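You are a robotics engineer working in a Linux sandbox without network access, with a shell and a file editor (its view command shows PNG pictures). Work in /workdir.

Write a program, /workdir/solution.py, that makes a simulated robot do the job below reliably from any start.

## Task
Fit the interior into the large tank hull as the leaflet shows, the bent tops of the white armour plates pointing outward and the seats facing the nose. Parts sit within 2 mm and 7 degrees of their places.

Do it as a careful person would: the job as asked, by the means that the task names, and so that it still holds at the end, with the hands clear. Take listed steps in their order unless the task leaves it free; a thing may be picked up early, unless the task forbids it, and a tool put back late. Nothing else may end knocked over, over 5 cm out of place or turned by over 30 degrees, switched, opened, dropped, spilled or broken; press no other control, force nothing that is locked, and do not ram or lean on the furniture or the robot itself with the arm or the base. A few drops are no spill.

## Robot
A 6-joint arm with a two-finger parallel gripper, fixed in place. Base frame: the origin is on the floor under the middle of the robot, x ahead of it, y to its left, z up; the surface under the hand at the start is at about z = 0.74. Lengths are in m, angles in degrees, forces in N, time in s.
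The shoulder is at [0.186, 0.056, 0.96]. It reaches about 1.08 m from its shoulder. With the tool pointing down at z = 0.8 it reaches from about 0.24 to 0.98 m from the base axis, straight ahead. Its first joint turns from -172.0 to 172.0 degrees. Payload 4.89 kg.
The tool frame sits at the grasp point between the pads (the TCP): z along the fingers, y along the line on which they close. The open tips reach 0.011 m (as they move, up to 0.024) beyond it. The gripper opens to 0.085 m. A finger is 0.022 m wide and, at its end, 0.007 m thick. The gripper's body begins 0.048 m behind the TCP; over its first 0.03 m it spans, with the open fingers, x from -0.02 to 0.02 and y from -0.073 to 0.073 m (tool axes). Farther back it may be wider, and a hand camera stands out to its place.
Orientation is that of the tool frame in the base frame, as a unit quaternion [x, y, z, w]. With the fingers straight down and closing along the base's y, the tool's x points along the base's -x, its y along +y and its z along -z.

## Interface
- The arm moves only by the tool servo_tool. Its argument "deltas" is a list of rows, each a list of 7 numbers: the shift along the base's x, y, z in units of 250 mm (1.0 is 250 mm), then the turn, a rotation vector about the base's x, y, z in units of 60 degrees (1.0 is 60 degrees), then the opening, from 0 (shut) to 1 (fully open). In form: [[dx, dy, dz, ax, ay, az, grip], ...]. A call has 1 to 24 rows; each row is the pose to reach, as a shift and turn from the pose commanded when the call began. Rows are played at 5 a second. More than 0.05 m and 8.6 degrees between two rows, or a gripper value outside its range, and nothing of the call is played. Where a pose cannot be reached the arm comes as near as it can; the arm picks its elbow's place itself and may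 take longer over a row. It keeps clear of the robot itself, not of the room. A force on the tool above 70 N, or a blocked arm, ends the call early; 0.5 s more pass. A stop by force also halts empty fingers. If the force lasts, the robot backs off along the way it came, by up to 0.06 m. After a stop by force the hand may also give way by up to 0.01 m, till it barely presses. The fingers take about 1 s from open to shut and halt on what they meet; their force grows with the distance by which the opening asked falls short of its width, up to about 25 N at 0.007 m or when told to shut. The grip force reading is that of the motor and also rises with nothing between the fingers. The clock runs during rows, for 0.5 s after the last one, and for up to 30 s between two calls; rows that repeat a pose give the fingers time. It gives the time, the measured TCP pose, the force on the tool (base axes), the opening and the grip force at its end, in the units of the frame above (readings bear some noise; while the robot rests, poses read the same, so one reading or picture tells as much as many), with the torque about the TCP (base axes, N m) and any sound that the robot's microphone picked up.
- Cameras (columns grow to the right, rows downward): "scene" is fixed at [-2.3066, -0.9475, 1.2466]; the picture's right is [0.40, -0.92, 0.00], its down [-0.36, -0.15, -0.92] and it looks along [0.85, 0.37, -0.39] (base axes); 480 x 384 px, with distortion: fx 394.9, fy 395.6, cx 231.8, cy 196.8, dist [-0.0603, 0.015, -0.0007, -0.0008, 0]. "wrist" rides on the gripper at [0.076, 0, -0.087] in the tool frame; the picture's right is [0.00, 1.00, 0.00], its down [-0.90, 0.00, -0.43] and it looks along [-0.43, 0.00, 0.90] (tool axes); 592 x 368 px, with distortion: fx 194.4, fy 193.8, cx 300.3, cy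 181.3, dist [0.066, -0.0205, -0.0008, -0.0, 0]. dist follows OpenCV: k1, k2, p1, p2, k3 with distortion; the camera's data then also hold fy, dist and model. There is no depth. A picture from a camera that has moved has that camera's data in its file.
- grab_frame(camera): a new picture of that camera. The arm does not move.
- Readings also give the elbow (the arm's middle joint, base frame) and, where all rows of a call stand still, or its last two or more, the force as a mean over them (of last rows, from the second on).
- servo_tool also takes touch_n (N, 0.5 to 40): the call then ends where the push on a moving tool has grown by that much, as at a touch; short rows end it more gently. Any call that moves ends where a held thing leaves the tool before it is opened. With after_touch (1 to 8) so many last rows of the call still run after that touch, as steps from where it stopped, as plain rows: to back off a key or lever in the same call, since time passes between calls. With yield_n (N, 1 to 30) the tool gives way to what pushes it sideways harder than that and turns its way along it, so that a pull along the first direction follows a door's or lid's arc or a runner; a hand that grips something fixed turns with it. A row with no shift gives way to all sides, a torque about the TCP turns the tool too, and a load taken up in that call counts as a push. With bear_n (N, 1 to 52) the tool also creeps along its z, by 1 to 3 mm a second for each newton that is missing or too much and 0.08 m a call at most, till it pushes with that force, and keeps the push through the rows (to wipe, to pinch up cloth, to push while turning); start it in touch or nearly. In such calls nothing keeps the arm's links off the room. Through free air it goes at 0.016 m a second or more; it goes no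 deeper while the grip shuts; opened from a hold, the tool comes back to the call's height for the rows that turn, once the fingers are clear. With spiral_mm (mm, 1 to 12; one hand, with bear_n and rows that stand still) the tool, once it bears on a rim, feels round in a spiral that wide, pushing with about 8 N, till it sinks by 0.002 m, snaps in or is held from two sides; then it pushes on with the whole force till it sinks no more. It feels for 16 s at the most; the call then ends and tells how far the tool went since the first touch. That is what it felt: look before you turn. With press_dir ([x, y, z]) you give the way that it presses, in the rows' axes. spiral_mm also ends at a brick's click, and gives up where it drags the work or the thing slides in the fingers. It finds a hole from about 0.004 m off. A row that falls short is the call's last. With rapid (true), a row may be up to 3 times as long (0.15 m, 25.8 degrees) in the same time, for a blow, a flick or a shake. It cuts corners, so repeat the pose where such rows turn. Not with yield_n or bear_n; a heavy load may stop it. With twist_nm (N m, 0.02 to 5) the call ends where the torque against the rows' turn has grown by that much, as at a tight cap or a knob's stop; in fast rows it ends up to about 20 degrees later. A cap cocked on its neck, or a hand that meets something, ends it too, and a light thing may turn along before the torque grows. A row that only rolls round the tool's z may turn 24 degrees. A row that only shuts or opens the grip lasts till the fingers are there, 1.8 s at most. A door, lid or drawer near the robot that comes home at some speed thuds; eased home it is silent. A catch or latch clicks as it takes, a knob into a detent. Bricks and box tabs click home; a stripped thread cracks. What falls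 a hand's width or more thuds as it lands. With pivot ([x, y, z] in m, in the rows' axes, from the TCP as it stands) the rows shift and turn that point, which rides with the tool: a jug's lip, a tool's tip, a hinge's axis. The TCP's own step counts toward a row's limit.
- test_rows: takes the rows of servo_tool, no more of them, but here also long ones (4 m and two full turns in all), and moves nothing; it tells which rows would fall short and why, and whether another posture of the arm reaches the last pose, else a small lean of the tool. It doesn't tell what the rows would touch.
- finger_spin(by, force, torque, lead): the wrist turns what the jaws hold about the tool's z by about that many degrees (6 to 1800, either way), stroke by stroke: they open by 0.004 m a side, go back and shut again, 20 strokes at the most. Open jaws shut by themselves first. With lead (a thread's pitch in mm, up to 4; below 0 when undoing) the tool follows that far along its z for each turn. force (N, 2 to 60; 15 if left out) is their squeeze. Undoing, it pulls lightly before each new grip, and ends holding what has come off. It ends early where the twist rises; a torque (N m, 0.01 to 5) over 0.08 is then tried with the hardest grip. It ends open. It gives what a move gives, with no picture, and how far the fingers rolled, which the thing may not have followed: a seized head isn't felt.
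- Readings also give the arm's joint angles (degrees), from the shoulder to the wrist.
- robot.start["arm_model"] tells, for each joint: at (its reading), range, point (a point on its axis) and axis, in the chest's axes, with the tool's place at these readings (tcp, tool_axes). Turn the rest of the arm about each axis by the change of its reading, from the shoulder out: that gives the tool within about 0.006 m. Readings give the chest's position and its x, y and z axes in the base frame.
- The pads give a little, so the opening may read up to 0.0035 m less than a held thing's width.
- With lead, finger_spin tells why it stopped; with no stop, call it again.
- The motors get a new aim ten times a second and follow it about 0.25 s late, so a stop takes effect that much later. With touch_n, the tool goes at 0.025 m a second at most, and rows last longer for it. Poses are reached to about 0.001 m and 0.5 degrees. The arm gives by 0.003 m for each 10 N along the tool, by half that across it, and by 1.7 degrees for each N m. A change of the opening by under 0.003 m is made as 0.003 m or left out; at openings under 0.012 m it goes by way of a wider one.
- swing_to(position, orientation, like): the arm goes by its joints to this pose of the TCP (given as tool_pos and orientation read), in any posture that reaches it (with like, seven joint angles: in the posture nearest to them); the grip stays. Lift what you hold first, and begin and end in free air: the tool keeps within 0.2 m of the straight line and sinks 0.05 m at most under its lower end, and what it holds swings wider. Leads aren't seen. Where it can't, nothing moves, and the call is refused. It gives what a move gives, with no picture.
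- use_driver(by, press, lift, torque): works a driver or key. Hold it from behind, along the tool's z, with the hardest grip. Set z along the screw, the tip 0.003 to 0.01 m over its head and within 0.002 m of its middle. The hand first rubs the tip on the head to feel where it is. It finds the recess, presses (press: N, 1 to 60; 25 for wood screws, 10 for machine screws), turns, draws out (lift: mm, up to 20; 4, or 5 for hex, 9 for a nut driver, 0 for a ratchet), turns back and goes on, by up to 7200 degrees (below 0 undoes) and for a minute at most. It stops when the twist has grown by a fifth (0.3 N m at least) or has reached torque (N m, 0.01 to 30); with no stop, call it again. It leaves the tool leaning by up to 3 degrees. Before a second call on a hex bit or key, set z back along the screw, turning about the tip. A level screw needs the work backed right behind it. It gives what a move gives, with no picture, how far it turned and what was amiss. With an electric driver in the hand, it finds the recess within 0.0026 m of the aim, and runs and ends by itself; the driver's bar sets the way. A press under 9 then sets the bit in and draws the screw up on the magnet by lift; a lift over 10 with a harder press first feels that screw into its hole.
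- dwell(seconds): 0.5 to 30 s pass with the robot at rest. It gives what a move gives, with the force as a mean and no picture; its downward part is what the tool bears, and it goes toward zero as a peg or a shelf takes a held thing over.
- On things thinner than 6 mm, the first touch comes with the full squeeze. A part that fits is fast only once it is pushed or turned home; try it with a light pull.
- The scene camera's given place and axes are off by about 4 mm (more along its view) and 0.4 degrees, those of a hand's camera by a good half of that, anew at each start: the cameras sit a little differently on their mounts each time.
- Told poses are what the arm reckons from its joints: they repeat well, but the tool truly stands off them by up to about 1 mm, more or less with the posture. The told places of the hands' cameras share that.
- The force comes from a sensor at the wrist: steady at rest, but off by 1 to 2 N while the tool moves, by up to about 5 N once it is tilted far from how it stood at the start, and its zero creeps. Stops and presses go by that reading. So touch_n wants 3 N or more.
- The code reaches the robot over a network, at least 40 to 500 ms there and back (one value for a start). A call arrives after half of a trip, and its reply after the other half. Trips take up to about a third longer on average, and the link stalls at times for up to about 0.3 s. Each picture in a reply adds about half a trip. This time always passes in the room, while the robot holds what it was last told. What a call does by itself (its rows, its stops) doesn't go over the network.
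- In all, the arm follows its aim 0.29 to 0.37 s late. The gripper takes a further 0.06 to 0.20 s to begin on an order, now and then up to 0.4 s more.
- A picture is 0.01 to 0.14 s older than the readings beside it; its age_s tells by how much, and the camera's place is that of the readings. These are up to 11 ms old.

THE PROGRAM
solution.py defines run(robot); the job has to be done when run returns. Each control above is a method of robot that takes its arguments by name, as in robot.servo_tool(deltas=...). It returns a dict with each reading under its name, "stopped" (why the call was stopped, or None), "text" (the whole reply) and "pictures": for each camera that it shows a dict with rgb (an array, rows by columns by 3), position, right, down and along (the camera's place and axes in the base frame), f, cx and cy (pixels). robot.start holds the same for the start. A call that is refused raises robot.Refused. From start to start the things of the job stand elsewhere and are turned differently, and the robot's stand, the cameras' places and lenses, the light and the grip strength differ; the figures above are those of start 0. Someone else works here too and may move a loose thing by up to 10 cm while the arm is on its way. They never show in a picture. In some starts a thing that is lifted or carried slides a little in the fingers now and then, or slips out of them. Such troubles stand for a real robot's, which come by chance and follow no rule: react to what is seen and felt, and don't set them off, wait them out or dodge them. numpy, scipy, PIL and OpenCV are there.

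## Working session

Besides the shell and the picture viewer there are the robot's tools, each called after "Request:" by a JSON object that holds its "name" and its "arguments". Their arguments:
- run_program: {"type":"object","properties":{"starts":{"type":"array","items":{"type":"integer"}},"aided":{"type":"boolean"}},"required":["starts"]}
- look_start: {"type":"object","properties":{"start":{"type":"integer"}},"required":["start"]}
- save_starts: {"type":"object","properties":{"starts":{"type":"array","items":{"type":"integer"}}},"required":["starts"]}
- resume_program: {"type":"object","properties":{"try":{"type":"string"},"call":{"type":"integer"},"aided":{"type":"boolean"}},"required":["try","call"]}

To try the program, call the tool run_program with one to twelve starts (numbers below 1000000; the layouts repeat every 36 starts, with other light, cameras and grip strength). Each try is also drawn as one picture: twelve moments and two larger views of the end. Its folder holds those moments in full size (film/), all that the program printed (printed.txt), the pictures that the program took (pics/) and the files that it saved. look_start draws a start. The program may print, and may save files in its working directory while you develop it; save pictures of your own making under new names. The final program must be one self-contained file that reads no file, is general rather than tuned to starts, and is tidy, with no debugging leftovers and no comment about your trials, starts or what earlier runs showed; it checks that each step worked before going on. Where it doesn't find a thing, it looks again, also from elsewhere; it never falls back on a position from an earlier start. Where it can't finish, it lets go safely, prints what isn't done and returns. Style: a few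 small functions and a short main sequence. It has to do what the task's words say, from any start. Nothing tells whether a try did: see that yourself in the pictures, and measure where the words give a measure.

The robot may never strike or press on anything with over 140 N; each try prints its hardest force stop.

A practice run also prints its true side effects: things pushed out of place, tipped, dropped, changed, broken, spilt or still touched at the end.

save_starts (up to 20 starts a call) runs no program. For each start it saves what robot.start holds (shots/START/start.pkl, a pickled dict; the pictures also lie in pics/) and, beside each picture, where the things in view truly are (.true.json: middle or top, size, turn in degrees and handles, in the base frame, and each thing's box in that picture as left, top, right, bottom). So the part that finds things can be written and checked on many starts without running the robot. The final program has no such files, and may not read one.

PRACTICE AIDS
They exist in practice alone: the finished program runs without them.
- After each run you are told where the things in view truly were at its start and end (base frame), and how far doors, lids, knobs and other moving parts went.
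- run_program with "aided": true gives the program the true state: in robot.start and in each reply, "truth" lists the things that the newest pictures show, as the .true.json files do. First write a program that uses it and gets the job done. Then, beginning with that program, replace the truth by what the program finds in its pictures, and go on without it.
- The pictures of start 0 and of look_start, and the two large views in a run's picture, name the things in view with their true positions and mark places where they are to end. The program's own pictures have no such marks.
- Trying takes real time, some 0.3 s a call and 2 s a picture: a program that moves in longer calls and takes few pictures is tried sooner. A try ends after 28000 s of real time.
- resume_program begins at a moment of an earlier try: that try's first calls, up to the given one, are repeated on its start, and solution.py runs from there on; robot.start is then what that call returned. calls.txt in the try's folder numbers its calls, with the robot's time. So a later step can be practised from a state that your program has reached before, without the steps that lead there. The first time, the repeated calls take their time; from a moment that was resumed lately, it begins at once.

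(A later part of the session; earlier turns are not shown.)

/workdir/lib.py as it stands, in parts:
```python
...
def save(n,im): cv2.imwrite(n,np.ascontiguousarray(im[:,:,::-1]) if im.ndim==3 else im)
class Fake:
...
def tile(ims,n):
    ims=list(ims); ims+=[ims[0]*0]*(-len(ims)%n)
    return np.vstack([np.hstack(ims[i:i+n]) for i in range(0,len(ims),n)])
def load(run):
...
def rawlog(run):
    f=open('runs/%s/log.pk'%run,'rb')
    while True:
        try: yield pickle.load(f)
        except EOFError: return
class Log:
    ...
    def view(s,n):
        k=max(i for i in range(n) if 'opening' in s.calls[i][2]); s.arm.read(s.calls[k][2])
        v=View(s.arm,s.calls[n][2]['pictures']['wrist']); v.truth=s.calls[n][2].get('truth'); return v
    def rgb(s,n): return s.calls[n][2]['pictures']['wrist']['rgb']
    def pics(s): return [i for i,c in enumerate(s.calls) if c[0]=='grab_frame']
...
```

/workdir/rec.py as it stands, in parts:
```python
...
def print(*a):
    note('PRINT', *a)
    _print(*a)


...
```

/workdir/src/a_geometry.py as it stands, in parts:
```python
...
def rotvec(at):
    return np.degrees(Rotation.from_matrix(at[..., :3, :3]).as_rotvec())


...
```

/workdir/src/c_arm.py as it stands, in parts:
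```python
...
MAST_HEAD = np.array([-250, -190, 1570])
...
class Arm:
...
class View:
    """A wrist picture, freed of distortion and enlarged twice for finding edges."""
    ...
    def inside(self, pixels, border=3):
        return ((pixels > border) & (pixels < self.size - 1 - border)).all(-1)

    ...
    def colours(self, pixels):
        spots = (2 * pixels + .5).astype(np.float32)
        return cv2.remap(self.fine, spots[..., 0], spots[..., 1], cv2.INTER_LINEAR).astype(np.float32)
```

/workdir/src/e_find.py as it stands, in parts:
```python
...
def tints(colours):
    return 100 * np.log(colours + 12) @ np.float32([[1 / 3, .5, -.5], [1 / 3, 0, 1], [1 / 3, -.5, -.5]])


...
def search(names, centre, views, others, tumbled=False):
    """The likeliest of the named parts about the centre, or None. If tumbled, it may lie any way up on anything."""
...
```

```bash
cd /workdir; cat lib.py sh.py rec.py res.py dev.py ed.py tp.py tf.py
```

```text
import os; os.environ["OMP_NUM_THREADS"]=os.environ["OPENBLAS_NUM_THREADS"]="1"
import glob,pickle,json,time,sys,os
for _f in sorted(glob.glob('/workdir/src/[a-y]_*.py')): exec(compile(open(_f).read(),_f,'exec'))
np.set_printoptions(precision=2,suppress=True,linewidth=170)
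def save(n,im): cv2.imwrite(n,np.ascontiguousarray(im[:,:,::-1]) if im.ndim==3 else im)
class Fake:
    def __init__(s,start): s.start=start
def overlay(view,bodies,others=(),half=50,zoom=4,centre=None,gain=1.0,col=(0,255,0)):
    c=view.pixels((bodies[0].middle if centre is None else np.array(centre,float))[None])[0]
    n=int(2*half*zoom); g=(np.arange(n)+.5)/zoom-half
    px=np.stack(np.meshgrid(g+c[0],g+c[1]),-1); sp=(2*px+.5).astype(np.float32)
    im=cv2.remap(view.fine,sp[...,0],sp[...,1],cv2.INTER_CUBIC); im=(255*(im/255.)**(1/gain)).astype(np.uint8)
    for b in bodies:
        P,D,A,B,_=b.shape.outline(1.5); eye=apply(inv(b.at),view.at[None,:3,3])[0]
        fa=((eye-P)*A).sum(1)>0; fb=((eye-P)*B).sum(1)>0
        k=(fa^fb)|((fa|fb)&((A*B).sum(1)<.65)); Pw=apply(b.at,P[k]); Pw=Pw[view.sees(Pw,[*bodies,*others])]
        for q in (view.pixels(Pw)-c+half)*zoom-.5:
            if abs(q).max()<1e4: cv2.circle(im,tuple(np.round(q*16).astype(int).tolist()),10,col,-1,cv2.LINE_AA,4)
    return im
def tile(ims,n):
    ims=list(ims); ims+=[ims[0]*0]*(-len(ims)%n)
    return np.vstack([np.hstack(ims[i:i+n]) for i in range(0,len(ims),n)])
def load(run):
    log,extra=pickle.load(open('runs/%s/log.pkl'%run,'rb'))
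    arm=Arm(Fake(log[0][2])); views=[]
    for n,(name,kw,r,t) in enumerate(log[1:]):
        if name=='grab_frame':
            v=View(arm,r['pictures']['wrist']); v.reading=arm.told; v.truth=r.get('truth'); v.call=n+1; views.append(v)
        elif 'tool_pos' in r: arm.read(r)
    arm.bench=extra.get('bench',np.eye(4)); arm.eye_error=extra.get('eye',np.eye(4))
    return arm,views,log,extra
def load6():
    L=pickle.load(open('runs/006_start0/log.pkl','rb'))
    st=pickle.load(open('shots/0/start.pkl','rb')); arm=Arm(Fake(st)); views=[View(arm,l['pictures']['wrist']) for l in L]
    arm.bench,arm.eye_error=pickle.load(open('cal6.pkl','rb'))
    return arm,views
def true_bench(run,T):
    t=[t for t in T if t['name']=='engine bulkhead'][0]; b=pose((0,0,748),-135*Z)
    p=np.array(t['centre'])*1000-b[:3,:3]@(245,25,0); uv=np.round(p@b[:3,:3]/10)*10; b[:2,3]=(b[:3,:3]@uv)[:2]; return b

def tpose(arm,t):
    c=apply(inv(arm.bench),np.array([t['centre']])*1000)[0]; return c,(t['yaw']+135+180)%360-180
def closest(views,c,k=6,maxrow=215):
    o=[]
    for i,v in enumerate(views):
        l=apply(inv(v.at),np.array([c],float))[0]; p=v.flatten(l)
        if l[2]>30 and 25<p[0]<567 and 15<p[1]<maxrow: o.append((l[2],i))
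    return [i for _,i in sorted(o)[:k]]
def closeup(view,centre,half=45,n=440,gain=1.,bodies=(),others=()):
    """virtual camera aimed at centre; half in mm at that distance"""
    eye=view.at[:3,3]; c=np.array(centre,float); d=unit(c-eye); ex=np.cross(d,Z)
    ex=unit(ex if norm(ex)>.15 else view.at[:3,0]-d*(d@view.at[:3,0])); ey=np.cross(d,ex)
    g=((np.arange(n)+.5)/n*2-1)*half; P=c+g[None,:,None]*ex+g[:,None,None]*ey
    sp=(2*view.pixels(P)+.5).astype(np.float32); im=cv2.remap(view.fine,sp[...,0],sp[...,1],cv2.INTER_CUBIC); im=(255*(im/255.)**(1/gain)).astype(np.uint8)
    for b in bodies:
        P,D,A,B,_=b.shape.outline(1.5); e=apply(inv(b.at),eye[None])[0]
        fa=((e-P)*A).sum(1)>0; fb=((e-P)*B).sum(1)>0
        k=(fa^fb)|((fa|fb)&((A*B).sum(1)<.65)); Pw=apply(b.at,P[k]); Pw=Pw[view.sees(Pw,[*bodies,*others])]-eye
        q=(np.c_[Pw@ex,Pw@ey]/(Pw@d)[:,None]*norm(c-eye)/half+1)/2*n-.5
        for a in q:
            if abs(a).max()<1e4: cv2.circle(im,tuple(np.round(a*16).astype(int).tolist()),12,(0,255,0),-1,cv2.LINE_AA,4)
    return im
NAMES={'model gearbox':'gearbox','model engine':'engine','round air cleaner':'air cleaner','fan bulkhead':'fan bulkhead','engine bulkhead':'engine bulkhead','model radiator':'radiator','floor locker':'locker','crew seat':'seat','long inner armour plate':'long plate','medium inner armour plate':'medium plate','short inner armour plate':'short plate'}
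def truths(arm,views):
    out=[]
    for v in views[::-1]:
        for t in v.truth or []:
            if t['name'] in NAMES:
                c,y=tpose(arm,t); n=NAMES[t['name']]
                if not any(o[0]==n and norm(o[1]-c)<4 for o in out): out.append((n,c,y,t['tilt']))
    return out

def rawlog(run):
    f=open('runs/%s/log.pk'%run,'rb')
    while True:
        try: yield pickle.load(f)
        except EOFError: return
class Log:
    def __init__(s,run):
        L=list(rawlog(run)); s.calls=[l for l in L if l[0]!='note']; s.arm=Arm(Fake(L[0][2])); s.notes=[]; s.states={}; n=-1
        for l in L:
            if l[0]=='note':
                s.notes.append((n,l[1],l[2])); s.states[n]=l[4] if len(l)>4 else None
                if l[3]: s.arm.bench,s.arm.eye_error,s.arm.cast_of_light=l[3]
            else: n+=1
    def view(s,n):
        k=max(i for i in range(n) if 'opening' in s.calls[i][2]); s.arm.read(s.calls[k][2])
        v=View(s.arm,s.calls[n][2]['pictures']['wrist']); v.truth=s.calls[n][2].get('truth'); return v
    def rgb(s,n): return s.calls[n][2]['pictures']['wrist']['rgb']
    def pics(s): return [i for i,c in enumerate(s.calls) if c[0]=='grab_frame']
    def truth(s,n,name=''): return [(NAMES[t['name']],*tpose(s.arm,t),t['tilt']) for t in s.calls[n][2].get('truth',[]) if t['name'] in NAMES and name in NAMES[t['name']]]
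def scene_at(L,n):
    k=max(i for i in L.states if i<=n and L.states[i]); lf,fitted,loose=L.states[k]; sc=Scene()
    def S(nm,at):
        b=Body(SHAPES[nm],at); b.name=nm; b.views=[]; b.edges=b.trust=.9; return b
    sc.fixtures+=[Body(LEAFLET,a) for a in lf]; sc.fitted={k:S(*v) for k,v in fitted.items()}; sc.loose=[S(*v) for v in loose]
    L.arm.read([c for c in L.calls[:n+1] if 'opening' in c[2]][-1][2]); return sc
def showchain():
    return ' '.join('[%d,%d d%d t%.0f w%.0f L%.0f h%.0f c%.1f]'%(*st.at[:2,3],st.depth,angle(st.at[:3,2],Z),g.width,angle((st.at@g.at)[:3,2],-Z),np.degrees(np.arctan2((st.at@g.at)[1,0],(st.at@g.at)[0,0])),c) for st,g,c in DEBUG['chain'][0])+' n%d'%DEBUG['chain'][1]
import sys,re
def short(l):
    l=re.sub(r'\s+',' ',l.strip()); l=re.sub(r'\[ ','[',l); l=re.sub(r' \]',']',l); l=re.sub(r'(\d)\. ',r'\1 ',l); l=re.sub(r'(\d)\.\]',r'\1]',l)
    for a,b in (('medium plate','mP'),('short plate','sP'),('long plate','lP'),('engine bulkhead','eB'),('fan bulkhead','fB'),('air cleaner','air'),('radiator','rad'),(' [0 0 0] None',''),('p0.','p.'),('e0.','e.'),('0.','.')):
        l=l.replace(a,b) if a!='0.' else re.sub(r'(?<![\d.])0\.(?=\d)','.',l)
    return re.sub(r'^(\d+) \d+s ',r'\1 ',l)
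if __name__=='__main__':
    run=sys.argv[1]; lo=int(sys.argv[2]) if len(sys.argv)>2 else 0; hi=int(sys.argv[3]) if len(sys.argv)>3 else 10**9
    pat=sys.argv[4] if len(sys.argv)>4 else '.'
    for l in open('runs/%s/notes.txt'%run):
        m=re.match(r'(\d+) \d+s ',l)
        if m and lo<=int(m[1])<=hi and re.search(pat,l): print(short(l)[:int(sys.argv[5]) if len(sys.argv)>5 else 260])


import pickle, time, traceback
np.set_printoptions(precision=1, suppress=True, linewidth=250)
cv2.setNumThreads(1)


class Recorder:
    def __init__(self, robot):
        self.robot, self.start, self.Refused, self.n, self.time = robot, robot.start, robot.Refused, 0, 0
        self.file = open('log.pk', 'wb')
        self.dump(('start', {}, robot.start, 0))

    def dump(self, item):
        pickle.dump(item, self.file)
        self.file.flush()

    def __getattr__(self, name):
        def call(**kw):
            t = time.time()
            reply = getattr(self.robot, name)(**kw)
            self.n += 1
            self.time = reply.get('time_s', self.time)
            self.dump((name, kw, reply, time.time() - t))
            if reply.get('stopped') and 'touch_n' not in kw or 'heard' in reply['text']:
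                note('STOPPED', reply.get('stopped'), [l for l in reply['text'].split('\n') if 'heard' in l])
            if 'crash' in reply['text']:
                raise RuntimeError('crash')
            return reply
        return call


def _show(a):
    if isinstance(a, Sighting):
        return '<%s %s t%.0f p%.2f e%.2f%s>' % (a.name, a.middle, angle(a.at[:3, 2], Z), a.paints, a.edges, 'S' * a.slotted)
    if isinstance(a, tuple) and len(a) == 2 and isinstance(a[0], list):
        ts = [(st, g, c, st.at @ g.at) for st, g, c in a[0]]
        return ' '.join('[%d,%d d%d w%.0f L%.0f h%.0f c%.1f]' % (*st.at[:2, 3], st.depth, g.width, angle(t[:3, 2], -Z), np.degrees(np.arctan2(t[1, 0], t[0, 0])), c) for st, g, c, t in ts) + ' n%d' % a[1]
    return '%.2f' % a if isinstance(a, float) else str(a)


def note(*a):
    rec = DEBUG['rec']
    DEBUG['notes'].write('%d %.0fs %s\n' % (rec.n, rec.time, ' '.join(map(_show, a))))
    DEBUG['notes'].flush()
    arm, scene = DEBUG.get('arm'), DEBUG.get('scene')
    rec.dump(('note', a[0], [(x.name, x.at) for x in a if isinstance(x, Sighting)], arm and (arm.bench, arm.eye_error, arm.cast_of_light),
              scene and ([b.at for b in scene.fixtures[3:]], {k: (b.name, b.at) for k, b in scene.fitted.items()}, [(b.name, b.at) for b in scene.loose])))


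_run, _print = run, print


def print(*a):
    note('PRINT', *a)
    _print(*a)


def run(robot):
    DEBUG['rec'], DEBUG['notes'] = Recorder(robot), open('notes.txt', 'w')
    try:
        _run(DEBUG['rec'])
    except Exception:
        print(traceback.format_exc()[-600:])
    note('cpu', time.process_time())


def restore(robot, run, n):
    f, k, state = open('/workdir/runs/%s/log.pk' % run, 'rb'), -1, None
    while k <= n:
        try: item = pickle.load(f)
        except EOFError: break
        if item[0] != 'note': k += 1
        elif item[4]: state = item
    arm, scene = Arm(robot), Scene()
    arm.bench, arm.eye_error, arm.cast_of_light = state[3]
    arm.grip = round(arm.opening)
    def S(nm, at):
        b = Body(SHAPES[nm], at); b.name = nm; b.views = []; b.edges = b.trust = .9; return b
    scene.fixtures += [Body(LEAFLET, a) for a in state[4][0]]
    scene.fitted = {k: S(*v) for k, v in state[4][1].items()}; scene.loose = [S(*v) for v in state[4][2]]
    DEBUG['arm'], DEBUG['scene'] = arm, scene
    return arm, scene


def true_plates(arm, robot):
    out = []
    for t in robot.grab_frame(camera='wrist').get('truth', []):
        if 'armour' in t['name']:
            c = apply(inv(arm.bench), np.array([t['centre']]) * 1000)[0]
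            out.append((c[1] < 0, round(c[0]), '%d/%.1f' % (t['tilt'], abs(c[1]) - 50.4)))
    return ' '.join(o[2] for o in sorted(out))
import glob,sys,os
def build(tail,out='solution.py',upto='z'):
    s=''.join(open(f).read() for f in sorted(glob.glob('/workdir/src/[a-y]_*.py')) if os.path.basename(f)[0]<=upto)
    open(out,'w').write(s+''.join(open(t).read() for t in tail))
if __name__=='__main__': build(sys.argv[1:])
def sub(f,a,b):
    f='/workdir/src/'+f if '/' not in f else f
    s=open(f).read(); assert s.count(a)==1,(f,s.count(a),a); open(f,'w').write(s.replace(a,b))
def cut(f,a,b,new):
    f='/workdir/src/'+f if '/' not in f else f
    s=open(f).read(); i=s.index(a); j=s.index(b,i) if b else len(s); open(f,'w').write(s[:i]+new+s[j:])
from lib import *
class A:
    def __init__(s,b): s.bench=b
    reaches=Arm.reaches
def named(n,at):
    b=Body(SHAPES[n],at); b.name=n; return b
def desc(chain):
    o=[]
    for st,g,c in chain:
        t=st.at@g.at; o.append('[%d,%d d%d w%.0f L%.0f h%.0f c%.1f]'%(*st.at[:2,3],st.depth,g.width,angle(t[:3,2],-Z),np.degrees(np.arctan2(t[1,0],t[0,0])),c))
    return ' '.join(o)
def test(run,only=None):
    bench,leaf,F=pickle.load(open('runs/%s/found.pkl'%run,'rb')); arm=A(bench)
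    loose=[named(*f) for f in F]; fixed=FIXTURES+[Body(LEAFLET,leaf)]
    for name,goals in sockets():
        c=[p for p in loose if p.name==name]
        if not c: print('none',name); continue
        part=c[0]; loose.remove(part); t=time.time()
        if only is None or only in name:
          try:
            step=plan(arm,part,goals,fixed,loose); chain,n=DEBUG['chain']
            print(run[-3:],name[:9],'t%.0f'%angle(part.at[:3,2],Z),'%.1fs n%d'%(time.time()-t,n),desc(chain),step.exit.round() if step.exit.any() else '',step.blocker and 'BLOCK '+step.blocker.name or '',flush=True)
          except Trouble as e: print(run[-3:],name,part.middle.round(),'FAIL %.1fs'%(time.time()-t),flush=True)
        fixed.append(named(name,goals[0].at))
if __name__=='__main__':
    for r in sys.argv[1:]:
        r,_,only=r.partition(':'); test(r if '_' in r else '008_start'+r,only or None)
from lib import *
ALL=[s[0] for s in SOCKETS]+['air cleaner']
def test(run,verbose=False):
    arm,views,log,extra=load(run); k=10 if run<'009' else 12; calibrate(arm,views[-k-4:],(5,5,1.5,2)); T=truths(arm,views); leaf=find_leaflet(views[-7:-5] if k==12 else [views[i] for i in (-10,-9,-6,-5,-4,-1)]) if balance_white(arm,views[-k:]) is None else 0; views=views[-k:]; print(leaf.at[:3,3].round(),rotvec(leaf.at)[2].round(),end=' '); print(arm.bench[:3,3],rotvec(arm.bench)[2].round(2),end=' ')
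    t=time.time(); F=find_parts(ALL,views,FIXTURES+[leaf]); t=time.time()-t
    bad=0; used=set(); worst=[0,0,1,1]
    for f in F:
        c=[(norm(f.middle-x[1]),i) for i,x in enumerate(T) if x[0]==f.name]; d,i=min(c) if c else (99,0); x=T[i]
        tilt=float(angle(f.at[:3,2],Z)); ok=d<2.5 and abs(min(tilt,180-tilt)-min(x[3],180-x[3]))<5
        if d<15: used.add(i)
        if ok: worst=[max(worst[0],d),max(worst[1],abs(tilt-x[3])),min(worst[2],f.paints),min(worst[3],f.edges)]
        if verbose or not ok: print('   ',f.name,f.middle.round(),'d %.1f tilt %.0f/%.0f paints %.2f edges %.2f'%(d,tilt,x[3],f.paints,f.edges),'' if ok else 'BAD')
    for i,x in enumerate(T):
        if i not in used: print('    MISSED',x[0],x[1].round(),x[3])
    print(run,len(F),'%.0fs'%t,np.round(worst,2),flush=True)
    pickle.dump((arm.bench,leaf.at,[(f.name,f.at) for f in F]),open('runs/%s/found.pkl'%run,'wb'))
    return arm,views,F,T
if __name__=='__main__':
    for r in sys.argv[1:]: test(r if '_' in r else '008_start'+r,len(sys.argv)==2)
```

```bash
cd /workdir; cat > t.py <<'EOF'
from lib import *
L=Log('023_start123')
ims=[L.calls[0][2]['pictures']['wrist']['rgb']]+[L.rgb(n) for n in L.pics()]
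print(L.pics(),len(ims))
save('v/a.png',tile([cv2.resize(i,None,fx=.8,fy=.8) for i in ims],3))
for n,c in enumerate(L.calls): print(n,c[0],np.round(c[2].get('tool_pos',[0]),3),c[2].get('stopped'))
print([ (t['name'],t['centre']) for t in L.calls[0][2]['truth'] if 'hull' in t['name']])
EOF
python3 t.py; cat runs/023_start123/notes.txt | head
```

```text
[2, 4, 6, 8, 10, 12, 14, 16, 18, 20, 21] 12
0 start [-0.23 -0.74  1.12] None
1 servo_tool [-0.23 -0.74  1.12] None
2 grab_frame [0] None
3 servo_tool [-0.23 -0.74  1.12] None
4 grab_frame [0] None
5 servo_tool [-0.23 -0.74  1.12] None
6 grab_frame [0] None
7 servo_tool [-0.23 -0.74  1.12] None
8 grab_frame [0] None
9 servo_tool [-0.23 -0.74  1.12] None
10 grab_frame [0] None
11 servo_tool [-0.23 -0.74  1.12] None
12 grab_frame [0] None
13 servo_tool [-0.23 -0.74  1.12] None
14 grab_frame [0] None
15 servo_tool [-0.23 -0.74  1.12] None
16 grab_frame [0] None
17 servo_tool [-0.23 -0.74  1.12] None
18 grab_frame [0] None
19 servo_tool [-0.26 -0.78  1.01] None
20 grab_frame [0] None
21 grab_frame [0] None
[]
20 49s PRINT the hull was not found
20 49s PRINT Not fitted: gearbox, engine, air cleaner, radiator, radiator, locker, locker, seat, seat, engine bulkhead, fan bulkhead, long plate, medium plate, short plate, long plate, medium plate, short plate
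21 49s cpu 37.21
```

View /workdir/v/a.png

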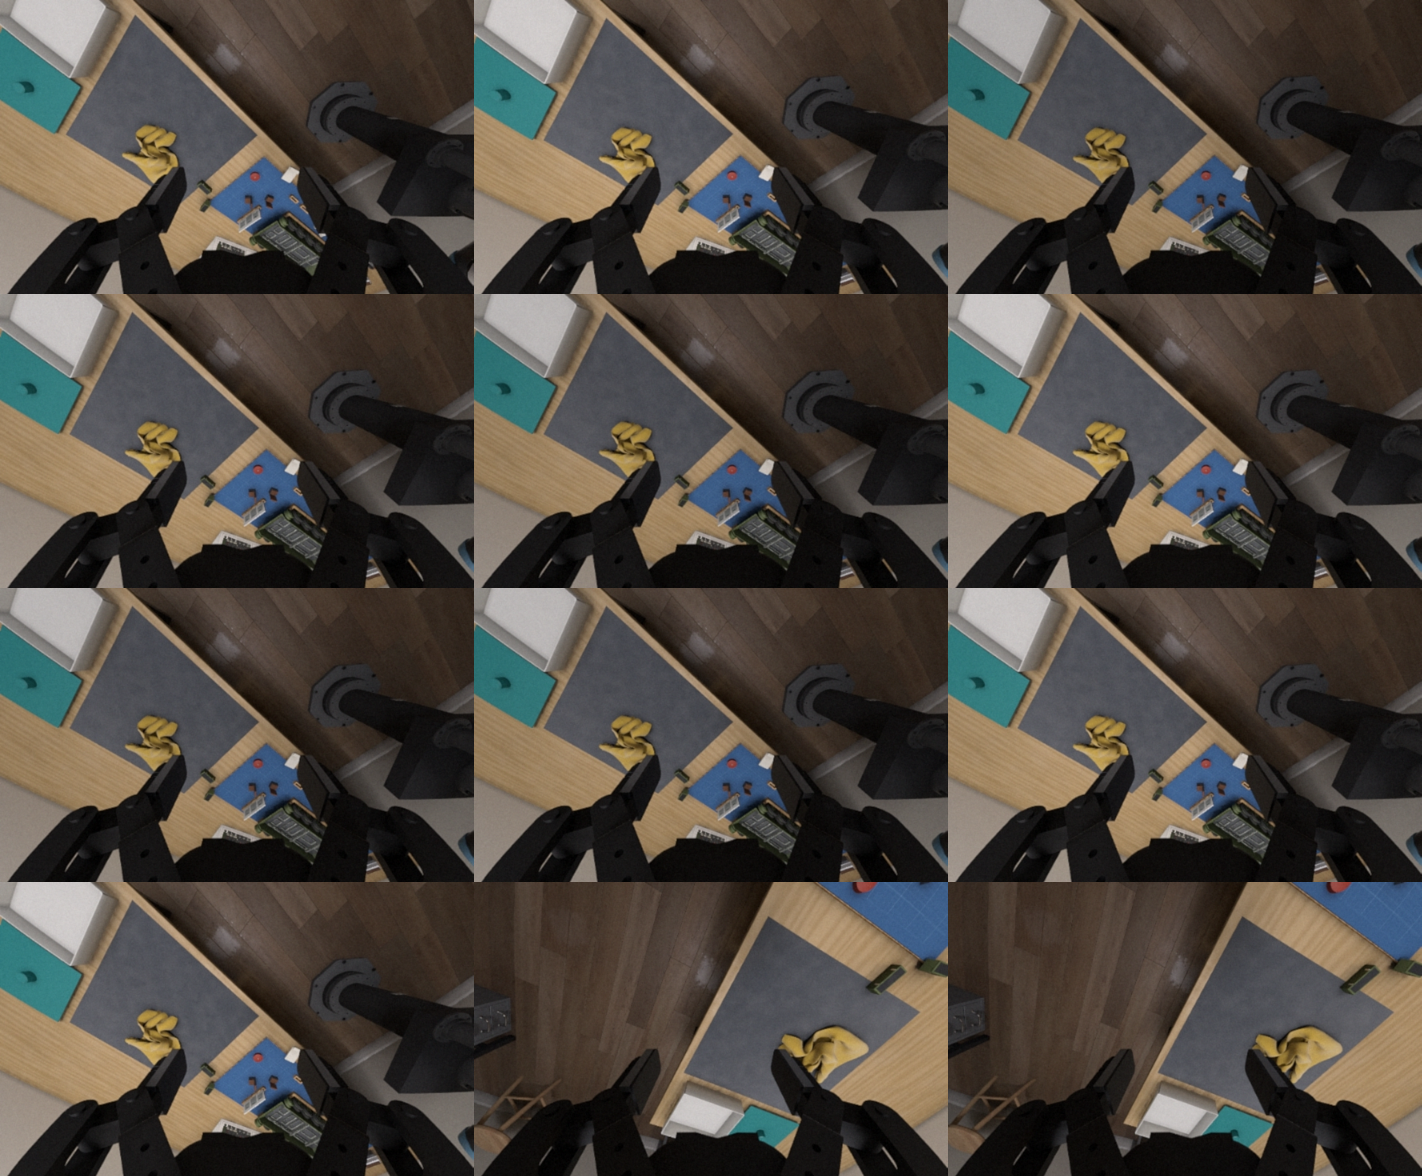

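```bash
cd /workdir; cat > t.py <<'EOF'
from lib import *
L=Log('023_start123')
print(L.calls[0][2]['text'][:700])
for n in (1,3,5,19):
    c=L.calls[n]; print(n,{k:(np.array(v)[[0,1,-1]],len(v)) if k=='deltas' else v for k,v in c[1].items()}); print(c[2]['text'][:600])
EOF
python3 t.py
```

```text
time_s: 0.0
tool_pos: [-0.2345, -0.7395, 1.12]
orientation: [-0.001, 1.0, 0.0, 0.001]
force: [0.0, 0.0, 0.0]
torque: [0.0, 0.0, 0.0]
opening: 0.085
grip_force: 0.1
joint angles: [-121.4, 46.5, 0.0, 27.3, 73.8, 89.9, -121.5]
elbow: [-0.0952, -0.267, 1.2529]
chest position: [-0.0001, -0.0, 0.9599]
chest axes: [[1.0, -0.0002, 0.0], [0.0002, 1.0, 0.0], [0.0, 0.0, 1.0]]
1 {'deltas': (array([[ 0.02,  0.  , -0.02,  0.  ,  0.  , -0.06,  1.  ],
       [ 0.06,  0.01, -0.05,  0.  ,  0.  , -0.19,  1.  ],
       [ 0.49,  0.06, -0.44,  0.  ,  0.  , -1.65,  1.  ]]), 14), 'touch_n': 8}
time_s: 4.8
tool_pos: [-0.2314, -0.7394, 1.1178]
orientation: [0.019, 1.0, 0.0, 0.001]
force: [-0.6, -0.1, 0.1]
torque: [0.01, -0.1, 0.0]
opening: 0.085
grip_force: 0.1
joint angles: [-121.2, 46.0, 0.0, 28.6, 74.5, 89.9, -119.0]
elbow: [-0.0921, -0.2649, 1.2551]
out of reach, approached as far as the arm can: row 2 (row 2: the arm would meet the robot's body; short by 0.015 m and 9.0 degrees)
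joints allow a turn about the tool's z of: [290.0, -50.0]
chest position: [-0.0001, -0.0, 0.9599]
chest axes: [[1.0, 0.0, 0.0], [0.0, 1.0, 0.0], [0.0, 0.0, 1.0]]
3 {'deltas': (array([[ 0.02,  0.  , -0.02,  0.  ,  0.  , -0.06,  1.  ],
       [ 0.06,  0.01, -0.05,  0.  ,  0.  , -0.19,  1.  ],
       [ 0.48,  0.06, -0.43,  0.  ,  0.  , -1.61,  1.  ]]), 14), 'touch_n': 8}
time_s: 8.9
tool_pos: [-0.2314, -0.7393, 1.1177]
orientation: [0.019, 1.0, 0.0, 0.001]
force: [-0.6, 0.0, 0.1]
torque: [0.01, -0.09, 0.0]
opening: 0.085
grip_force: 0.1
joint angles: [-121.2, 46.0, 0.0, 28.6, 74.5, 89.9, -119.0]
elbow: [-0.0931, -0.265, 1.255]
out of reach, approached as far as the arm can: row 1 (row 1: the arm would meet the robot's body; short by 0.006 m and 4.0 degrees)
joints allow a turn about the tool's z of: [290.0, -50.0]
chest position: [-0.0001, -0.0, 0.9599]
chest axes: [[1.0, 0.0, 0.0], [0.0, 1.0, 0.0], [0.0, 0.0, 1.0]]
5 {'deltas': (array([[-0.04,  0.02, -0.01,  0.  ,  0.  , -0.06,  1.  ],
       [-0.13,  0.06, -0.04,  0.  ,  0.  , -0.19,  1.  ],
       [-1.5 ,  0.75, -0.43,  0.  ,  0.  , -2.26,  1.  ]]), 19), 'touch_n': 8}
time_s: 13.2
tool_pos: [-0.2315, -0.7393, 1.1177]
orientation: [0.019, 1.0, 0.0, 0.001]
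force: [-0.6, -0.1, 0.1]
torque: [0.02, -0.1, 0.0]
opening: 0.085
grip_force: 0.0
joint angles: [-121.2, 46.0, 0.0, 28.6, 74.5, 89.9, -119.0]
elbow: [-0.0931, -0.265, 1.255]
out of reach, approached as far as the arm can: row 1 (row 1: the arm would meet the robot's body; short by 0.012 m and 4.0 degrees)
joints allow a turn about the tool's z of: [290.0, -50.0]
chest position: [-0.0001, -0.0, 0.9599]
chest axes: [[1.0, 0.0, 0.0], [0.0, 1.0, 0.0], [0.0, 0.0, 1.0]]
19 {'deltas': (array([[-0.  , -0.01, -0.02,  0.  ,  0.  , -0.06,  1.  ],
       [-0.01, -0.02, -0.05,  0.  ,  0.  , -0.19,  1.  ],
       [-0.09, -0.16, -0.43,  0.  ,  0.  , -1.76,  1.  ]]), 15), 'touch_n': 8}
time_s: 48.9
tool_pos: [-0.2547, -0.7794, 1.0095]
orientation: [0.809, 0.587, 0.002, 0.001]
force: [0.0, 0.1, -0.1]
torque: [-0.02, 0.0, 0.02]
opening: 0.085
grip_force: 0.0
joint angles: [-121.2, 53.1, 0.0, 31.4, 84.4, 89.8, -13.1]
elbow: [-0.1098, -0.294, 1.215]
joints allow a turn about the tool's z of: [180.0, -160.0]
chest position: [-0.0001, -0.0, 0.9599]
chest axes: [[1.0, 0.0, 0.0], [0.0, 1.0, 0.0], [0.0, 0.0, 1.0]]
```

```bash
cd /workdir; cat > t.py <<'EOF'
from lib import *
import re
for run in sorted(os.listdir('runs')):
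    if run<'014' or not os.path.exists('runs/%s/log.pk'%run): continue
    n=-1
    for l in rawlog(run):
        if l[0]=='note': continue
        n+=1
        t=l[2].get('text','')
        if 'out of reach' in t:
            e=np.array(l[2]['elbow'])*1000
            print(run,n,np.round(l[2]['tool_pos'],3),l[2]['joint angles'],e.round(),round(norm(e-MAST_HEAD)),re.search(r'\(row.*',t)[0][:100])
EOF
python3 t.py | cut -c1-260 | awk '!/023_start123/' | head -50
```

```text
014_start11 709 [ 0.11 -0.62  0.84] [-109.3, 27.2, 0.0, 118.6, 161.3, 60.2, 55.6] [   2. -186. 1338.] 343 (row 8: the arm would meet the robot's body; short by 0.001 m and 3.0 degrees)
014_start11 715 [ 0.13 -0.65  0.87] [-110.5, 29.3, 0.0, 117.3, 168.9, 49.8, 123.2] [  -6. -197. 1331.] 342 (row 3: the arm would meet the robot's body; short by 0.031 m and 0.0 degrees)
014_start11 717 [ 0.13 -0.65  0.87] [-110.5, 29.3, 0.0, 117.3, 168.9, 49.7, 123.2] [  -6. -197. 1331.] 342 (row 2: the arm would meet the robot's body; short by 0.009 m and 0.0 degrees)
014_start7 489 [ 0.08 -0.68  0.84] [-113.8, 35.6, 0.0, 111.1, 166.6, 49.7, 100.2] [ -34. -229. 1305.] 344 (row 14: the arm would meet the robot's body; short by 0.005 m and 3.0 degrees)
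014_start7 743 [ 0.53 -0.24  0.79] [-63.8, 46.2, 0.0, 142.8, 222.9, 42.7, 131.5] [ 202. -272. 1254.] 558 (row 3: the arm would meet the robot's body; short by 0.012 m and 0.0 degrees)
014_start7 752 [ 0.53 -0.24  0.78] [-63.3, 46.1, 0.0, 141.9, 221.2, 42.7, 131.8] [ 204. -270. 1255.] 558 (row 3: the arm would meet the robot's body; short by 0.007 m and 0.0 degrees)
014_start7 761 [ 0.53 -0.24  0.78] [-62.9, 46.3, 0.0, 141.0, 220.0, 42.6, 131.9] [ 206. -270. 1254.] 560 (row 4: the arm would meet the robot's body; short by 0.014 m and 0.0 degrees)
014_start9 366 [ 0.23 -0.48  0.8 ] [-106.6, 46.4, 0.0, 145.1, 229.4, 45.2, 136.9] [ -21. -297. 1253.] 405 (row 1: the arm would meet the robot's body; short by 0.006 m and 0.0 degrees)
014_start9 368 [ 0.23 -0.48  0.8 ] [-107.5, 45.6, 0.0, 146.2, 229.1, 44.6, 135.9] [ -24. -292. 1257.] 399 (row 3: the arm would meet the robot's body; short by 0.005 m and 0.0 degrees)
014_start9 369 [ 0.23 -0.48  0.8 ] [-107.5, 45.1, 0.0, 146.3, 228.7, 44.7, 135.9] [ -24. -289. 1260.] 396 (row 1: the arm would meet the robot's body; short by 0.021 m and 0.0 degrees)
014_start9 371 [ 0.23 -0.48  0.8 ] [-107.5, 45.1, 0.0, 146.3, 228.7, 44.7, 135.9] [ -24. -289. 1260.] 396 (row 1: the arm would meet the robot's body; short by 0.021 m and 0.0 degrees)
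014_start9 373 [ 0.23 -0.48  0.8 ] [-107.5, 45.1, 0.0, 146.3, 228.7, 44.7, 135.9] [ -24. -289. 1260.] 396 (row 1: the arm would meet the robot's body; short by 0.021 m and 0.0 degrees)
020_start108 23 [ 0.09 -0.36  1.01] [-106.9, -18.8, 0.0, 125.3, 106.4, 90.2, -14.0] [ 107.  129. 1362.] 522 (row 1: the arm would meet the robot's body; short by 0.016 m and 1.0 degrees)
```

```bash
cd /workdir; ls runs/023_start123/ runs/023_start123/film | head -40; cat m_j5.py | head -40; ls m_*.py
```

```text
runs/023_start123/:
calls.txt
film
film.png
log.pk
notes.txt
pics
printed.txt
solution.py

runs/023_start123/film:
00_0s.png
01_9s.png
02_9s.png
03_17s.png
04_26s.png
05_26s.png
06_35s.png
07_35s.png
08_40s.png
09_49s.png
10_49s.png
11_52s.png


def _run(robot):
    import re
    arm = Arm(robot)
    out, rng = [], np.random.default_rng(int(abs(robot.start['tool_pos'][0]) * 1e4))
    for roll0 in (-110, 0, 110):
        home = upright((400, -450, 1000), 135)
        arm.move(home @ pose(turn=(posture(home)[1] - roll0) * Z))
        for _ in range(450):
            bench = pose((rng.uniform(380, 520), rng.uniform(-660, -445), 748), -135 * Z)
            a = rng.uniform(0, 6.283)
            lean = rng.uniform(20, 64) * np.array([np.cos(a), np.sin(a), 0])
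            goal = bench @ pose((rng.uniform(-480, 520), rng.uniform(-260, 130), rng.choice([5, 5, 60, 150])), lean) @ DOWN
            goal = goal @ pose(turn=(posture(goal)[1] - roll0 - rng.uniform(-58, 58)) * Z)
            if not posture(goal, 8)[2]:
                continue
            rows = between(arm.told, goal, np.linspace(0, 1, 21)[1:] ** .6)
            deltas = np.c_[(rows[:, :3, 3] - arm.told[:3, 3]) / 250, rotvec(rows @ inv(arm.told)) / 60, np.ones(len(rows))]
            out.append((rows, robot.robot.test_rows(deltas=deltas.tolist())['text']))
    pickle.dump(out, open('probe.pkl', 'wb'))
m_grip.py
m_ins.py
m_j5.py
m_push.py
m_snug.py
m_survey.py
m_touch.py
```

View /workdir/runs/023_start123/film/00_0s.png

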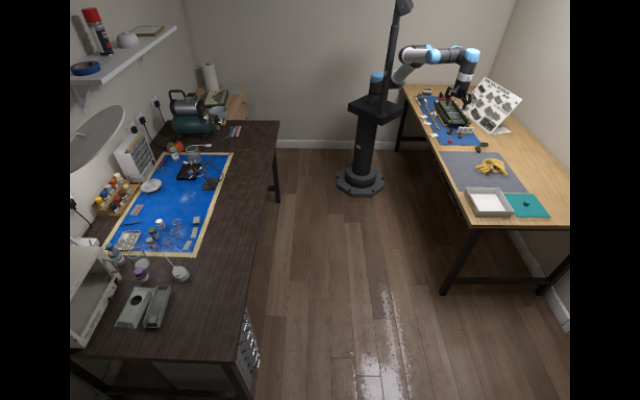

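```bash
cd /workdir; for s in 103 110; do echo == $s; python3 sh.py 023_start$s 0 9999 'PRINT|STOPPED' 200; done; cat > t.py <<'EOF'
from lib import *
import re
for s in range(36):
    st=pickle.load(open('shots/%d/start.pkl'%s,'rb')) if os.path.exists('shots/%d/start.pkl'%s) else None
    if st is None: continue
    b=pickle.load(open('runs/008_start%d/found.pkl'%s,'rb'))[0] if os.path.exists('runs/008_start%d/found.pkl'%s) else np.eye(4)
    print(s,np.round(st['tool_pos'],2),b[:3,3].round(),rotvec(b)[2].round())
for run in sorted(glob.glob('runs/02[0-3]*')):
    it=rawlog(run[5:]); st=next(it)[2]; b=None
    for l in it:
        if l[0]=='note' and l[3]: b=l[3][0]; break
    print(run,np.round(st['tool_pos'],2),b[:3,3].round() if b is not None else '')
EOF
python3 t.py
```

```text
== 103
71 STOPPED stopped in row 5: the held thing left the tool; the commanded pose is now the measured one []
73 PRINT the arm was stopped on its way
532 PRINT the fingers met something at the sP
541 PRINT the fingers met something at the sP
550 PRINT the fingers met something at the sP
603 PRINT All parts are fitted.
== 110
50 STOPPED stopped in row 5: the held thing left the tool; the commanded pose is now the measured one []
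52 PRINT the arm was stopped on its way
86 PRINT the engine could not be lifted
306 STOPPED stopped in row 1: the held thing left the tool; the commanded pose is now the measured one []
308 PRINT the arm was stopped on its way
515 STOPPED stopped in row 7: the held thing left the tool; the commanded pose is now the measured one ['heard: thud']
517 PRINT the arm was stopped on its way
717 PRINT All parts are fitted.
0 [ 0.35 -0.33  1.06] [ 445. -516.  747.] -135.0
1 [ 0.03 -0.56  1.05] [ 410. -622.  748.] -135.0
2 [ 0.44 -0.25  1.11] [ 446. -446.  747.] -135.0
3 [ 0.62 -0.06  1.01] [ 516. -516.  747.] -135.0
4 [ 0.55 -0.21  1.08] [ 515. -587.  747.] -135.0
5 [ 0.11 -0.43  1.09] [ 375. -658.  747.] -135.0
6 [ 0.21 -0.56  1.1 ] [ 481. -551.  747.] -135.0
7 [ 0.37 -0.23  1.09] [ 445. -587.  748.] -135.0
8 [-0.09 -0.77  1.03] [ 410. -551.  747.] -135.0
9 [ 0.49 -0.21  1.11] [ 481. -552.  748.] -135.0
10 [ 0.3  -0.5   1.08] [ 446. -516.  747.] -135.0
11 [ 0.13 -0.54  1.1 ] [ 481. -552.  747.] -135.0
12 [ 0.3  -0.52  1.04] [0. 0. 0.] 0.0
13 [ 0.22 -0.6   1.09] [0. 0. 0.] 0.0
14 [ 0.1  -0.45  1.07] [0. 0. 0.] 0.0
15 [ 0.34 -0.41  1.02] [0. 0. 0.] 0.0
16 [ 0.43 -0.39  1.11] [0. 0. 0.] 0.0
17 [ 0.54 -0.18  1.02] [0. 0. 0.] 0.0
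18 [-0.01 -0.56  1.1 ] [0. 0. 0.] 0.0
19 [ 0.12 -0.59  1.03] [0. 0. 0.] 0.0
20 [ 0.04 -0.48  1.04] [0. 0. 0.] 0.0
21 [ 0.39 -0.43  1.04] [0. 0. 0.] 0.0
22 [ 0.12 -0.48  1.09] [0. 0. 0.] 0.0
23 [ 0.05 -0.58  1.08] [0. 0. 0.] 0.0
24 [ 0.13 -0.44  1.1 ] [0. 0. 0.] 0.0
25 [ 0.33 -0.4   1.07] [0. 0. 0.] 0.0
26 [ 0.51 -0.16  1.07] [0. 0. 0.] 0.0
27 [ 0.4  -0.48  1.11] [0. 0. 0.] 0.0
28 [ 0.33 -0.49  1.03] [0. 0. 0.] 0.0
29 [ 0.38 -0.21  1.05] [0. 0. 0.] 0.0
30 [ 0.37 -0.31  1.1 ] [0. 0. 0.] 0.0
31 [ 0.37 -0.38  1.03] [0. 0. 0.] 0.0
32 [ 0.41 -0.4   1.04] [0. 0. 0.] 0.0
33 [ 0.19 -0.52  1.03] [0. 0. 0.] 0.0
34 [ 0.45 -0.26  1.06] [0. 0. 0.] 0.0
35 [ 0.6  -0.19  1.06] [0. 0. 0.] 0.0
runs/020_start101 [ 0.26 -0.42  1.02] [ 410. -622.  747.]
runs/020_start102 [ 0.08 -0.62  1.08] [ 516. -588.  747.]
runs/020_start103 [ 0.35 -0.41  1.04] [ 516. -516.  747.]
runs/020_start104 [ 0.4  -0.46  1.06] [ 481. -551.  747.]
runs/020_start105 [ 0.33 -0.47  1.08] [ 410. -551.  747.]
runs/020_start106 [-0.16 -0.76  1.01] [ 411. -693.  747.]
runs/020_start107 [ 0.39 -0.38  1.03] [ 516. -586.  747.]
runs/020_start108 [ 0.5  -0.24  1.11] [0. 0. 0.]
runs/020_start109 [-0.11 -0.77  1.08] [ 410. -623.  748.]
runs/020_start110 [ 0.6  -0.06  1.08] [ 445. -445.  747.]
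runs/020_start111 [ 0.35 -0.45  1.02] 
runs/020_start112 [ 0.28 -0.34  1.1 ] [ 516. -586.  747.]
runs/021_start102 [ 0.54 -0.46  0.88] [ 516. -588.  747.]
runs/022_start107 [ 0.57 -0.46  0.88] [ 516. -586.  747.]
runs/023_start101 [ 0.26 -0.42  1.02] [ 410. -622.  747.]
runs/023_start103 [ 0.35 -0.41  1.04] [ 516. -516.  747.]
runs/023_start104 [ 0.4  -0.46  1.06] [ 481. -551.  747.]
runs/023_start106 [-0.16 -0.76  1.01] [ 411. -693.  747.]
runs/023_start108 [ 0.5  -0.24  1.11] [ 445. -516.  747.]
runs/023_start110 [ 0.6  -0.06  1.08] [ 445. -445.  747.]
runs/023_start111 [ 0.35 -0.45  1.02] [ 517. -517.  748.]
runs/023_start112 [ 0.28 -0.34  1.1 ] [ 516. -586.  747.]
runs/023_start114 [ 0.04 -0.56  1.05] [ 481. -552.  748.]
runs/023_start118 [ 0.55 -0.09  1.07] [ 445. -517.  748.]
runs/023_start123 [-0.23 -0.74  1.12] [-182. -785.  748.]
runs/023_start125 [ 0.21 -0.59  1.06] [ 516. -516.  747.]
```

Request:
{"name": "save_starts", "arguments": {"starts": [200,201,202,203,204,205,206,207,208,209,210,211,212,213,214,215,216,217,218,123]}}

```text
shots/200: start.pkl, pics/000_scene.true.json, pics/000_wrist.true.json
shots/201: start.pkl, pics/000_scene.true.json, pics/000_wrist.true.json
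shots/202: start.pkl, pics/000_scene.true.json, pics/000_wrist.true.json
shots/203: start.pkl, pics/000_scene.true.json, pics/000_wrist.true.json
shots/204: start.pkl, pics/000_scene.true.json, pics/000_wrist.true.json
shots/205: start.pkl, pics/000_scene.true.json, pics/000_wrist.true.json
shots/206: start.pkl, pics/000_scene.true.json, pics/000_wrist.true.json
shots/207: start.pkl, pics/000_scene.true.json, pics/000_wrist.true.json
shots/208: start.pkl, pics/000_scene.true.json, pics/000_wrist.true.json
shots/209: start.pkl, pics/000_scene.true.json, pics/000_wrist.true.json
shots/210: start.pkl, pics/000_scene.true.json, pics/000_wrist.true.json
shots/211: start.pkl, pics/000_scene.true.json, pics/000_wrist.true.json
shots/212: start.pkl, pics/000_scene.true.json, pics/000_wrist.true.json
shots/213: start.pkl, pics/000_scene.true.json, pics/000_wrist.true.json
shots/214: start.pkl, pics/000_scene.true.json, pics/000_wrist.true.json
shots/215: start.pkl, pics/000_scene.true.json, pics/000_wrist.true.json
shots/216: start.pkl, pics/000_scene.true.json, pics/000_wrist.true.json
shots/217: start.pkl, pics/000_scene.true.json, pics/000_wrist.true.json
shots/218: start.pkl, pics/000_scene.true.json, pics/000_wrist.true.json
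shots/123: start.pkl, pics/000_scene.true.json, pics/000_wrist.true.json
```

```bash
cd /workdir; python3 sh.py 023_start118 0 9999 'PRINT|STOPPED|found|check.*mP' 420 | tail -32
```

```text
39 found <lP [-190.2 -159.5 27.6] t4 p.56 e.83S> <lP [40 -146.7 27.4] t5 p.60 e.86S> <rad [-335 21 27.7] t0 p.69 e.70S> <rad [-334.9 74.8 27.4] t0 p.63 e.72S> <fB [-245 25 27.1] t0 p.71 e.80S> <eB [244.9 25.2 26.9] t0 p.52 e.70S> <locker [294 -119 10.7] t0 p.87 e.81> <mP [-155.8 -110.5 7] t79 p.80 e.81> <air [325.8 -208.1 3] t18 p.81 e.91> <engine [-385.1 -167.9 29.9] t0 p.65 e.78> <gearbox [-287.3 -210.3 23.8] t24 p
275 PRINT the seat is not where it was
488 PRINT no way was found to take the mP
492 PRINT no way was found to take the mP
496 PRINT no way was found to take the mP
501 PRINT no way was found to take the mP
505 PRINT no way was found to take the mP
509 PRINT no way was found to take the mP
513 PRINT no way was found to take the mP
517 PRINT no way was found to take the mP
517 PRINT the mP could not be fitted
519 PRINT Not fitted: mP, sP
```

```bash
cd /workdir; cat > t.py <<'EOF'
from lib import *
def mat_in(view, table_z):
    spots = np.stack(np.meshgrid(*[np.arange(-1100, 1100, 10.)] * 2, [table_z]), -1)[:, :, 0]
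    pixels = view.pixels(spots)
    _, warmth, greenness = np.moveaxis(tints(view.colours(pixels)), -1, 0)
    blue = (warmth < -18) & (greenness < 15) & view.inside(pixels) & (norm(spots[..., :2], axis=-1) < 1100)
    return blue.sum(), np.median(spots[blue], 0) if blue.any() else None
for s in sorted(map(int,os.listdir('shots'))):
    st=pickle.load(open('shots/%d/start.pkl'%s,'rb')); arm=Arm(Fake(st)); v=View(arm,st['pictures']['wrist'])
    n,m=mat_in(v,740); print(s,arm.told[:2,3].round(),n,m[:2] if n else None,end=' | ')
EOF
python3 t.py; python3 sh.py 023_start118 470 500 '.' 300
```

```text
0 [ 353. -330.] 805 [ 340. -410.] | 1 [  32. -559.] 881 [ 230. -680.] | 2 [ 438. -252.] 720 [ 490. -270.] | 3 [618. -56.] 519 [ 650. -290.] | 4 [ 549. -214.] 621 [ 630. -390.] | 5 [ 114. -432.] 1268 [ 260. -580.] | 6 [ 207. -562.] 798 [ 280. -680.] | 7 [ 369. -227.] 666 [ 430. -415.] | 8 [ -86. -771.] 574 [ 190. -690.] | 9 [ 490. -211.] 585 [ 570. -360.] | 10 [ 298. -497.] 849 [ 260. -600.] | 11 [ 128. -544.] 819 [ 290. -660.] | 12 [ 302. -522.] 763 [ 230. -620.] | 13 [ 216. -597.] 920 [ 380. -710.] | 14 [  98. -451.] 643 [ 330. -650.] | 15 [ 344. -407.] 576 [ 355. -340.] | 16 [ 428. -395.] 557 [ 500. -370.] | 17 [ 545. -181.] 552 [ 640. -290.] | 18 [ -12. -561.] 1080 [ 425. -480.] | 19 [ 124. -592.] 740 [ 260. -620.] | 20 [  40. -481.] 971 [ 240. -600.] | 21 [ 392. -427.] 819 [ 400. -520.] | 22 [ 119. -483.] 1112 [ 270. -690.] | 23 [  51. -580.] 684 [ 190. -630.] | 24 [ 129. -444.] 1164 [ 230. -585.] | 25 [ 334. -400.] 830 [ 300. -540.] | 26 [ 511. -164.] 620 [ 630. -390.] | 27 [ 401. -478.] 857 [ 340. -570.] | 28 [ 330. -494.] 867 [ 280. -550.] | 29 [ 382. -213.] 523 [ 520. -410.] | 30 [ 374. -308.] 919 [ 350. -590.] | 31 [ 367. -381.] 842 [ 360. -530.] | 32 [ 406. -403.] 620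 [ 360. -480.] | 33 [ 194. -518.] 851 [ 210. -670.] | 34 [ 449. -261.] 521 [ 550. -470.] | 35 [ 597. -187.] 568 [ 660. -380.] | 123 [-234. -740.] 664 [ 160. -650.] | 200 [ 428. -355.] 557 [ 510. -340.] | 201 [ -16. -500.] 726 [ 290. -710.] | 202 [  99. -522.] 1061 [ 250. -740.] | 203 [ 444. -220.] 577 [ 520. -280.] | 204 [ 272. -538.] 684 [ 190. -645.] | 205 [ 438. -404.] 555 [ 400. -380.] | 206 [ -30. -552.] 745 [ 360. -640.] | 207 [ 205. -507.] 944 [ 310. -690.] | 208 [ 489. -401.] 597 [ 570. -290.] | 209 [ 160. -521.] 1007 [ 240. -690.] | 210 [ 315. -551.] 826 [ 320. -700.] | 211 [  -3. -611.] 612 [ 310. -640.] | 212 [ 584. -224.] 537 [ 610. -340.] | 213 [ 541. -269.] 529 [ 570. -330.] | 214 [ 430. -278.] 579 [ 540. -480.] | 215 [ 296. -397.] 917 [ 340. -640.] | 216 [ 159. -410.] 911 [ 270. -600.] | 217 [ 285. -419.] 997 [ 270. -560.] | 218 [  92. -586.] 695 [ 230. -590.] | 472 lifted True 12.80 13.10 [.2 -1 -1]
474 in hand <lP [30 -49.8 125.5] t0 p.13 e.74> <lP [24.2 -50 123.2] t10 p.11 e.71> [5.3 0 3.4] 9.62 13.10
475 hover [-.3 -0 .6]
477 landed [0 0] [.2 .1 6.7] [-.5 -.8 1]
478 pushed [.6 -.2 -.2] [.3 -1.2 3.2]
484 check <lP [30 -50.4 56] t0 p.37 e.88S> -> <lP [30.3 -50.6 55.6] t1 p.27 e.96S> <lP [30.3 -50.6 55.6] t1 p.27 e.96S>
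484 SEATED <lP [30.3 -50.6 55.6] t1 p.27 e.96S> [.3 -.2 -.4] [.6 -0 -0]
488 check <mP [-155.5 -111.2 6.6] t78 p.67 e.85> -> <mP [-155.7 -111.1 6.2] t78 p.84 e.92> <mP [-155.7 -111.1 6.2] t78 p.84 e.92>
488 PRINT no way was found to take the mP
492 check <mP [-155.7 -111.1 6.2] t78 p.84 e.92> -> <mP [-155.7 -111.1 6.4] t80 p.80 e.70> <mP [-155.3 -110.7 5.9] t79 p.79 e.73>
492 PRINT no way was found to take the mP
496 check <mP [-155.3 -110.7 5.9] t79 p.79 e.73> -> <mP [-155.6 -111.4 6.6] t80 p.75 e.70> <mP [-155.6 -111.4 6.6] t80 p.75 e.73>
496 PRINT no way was found to take the mP
```

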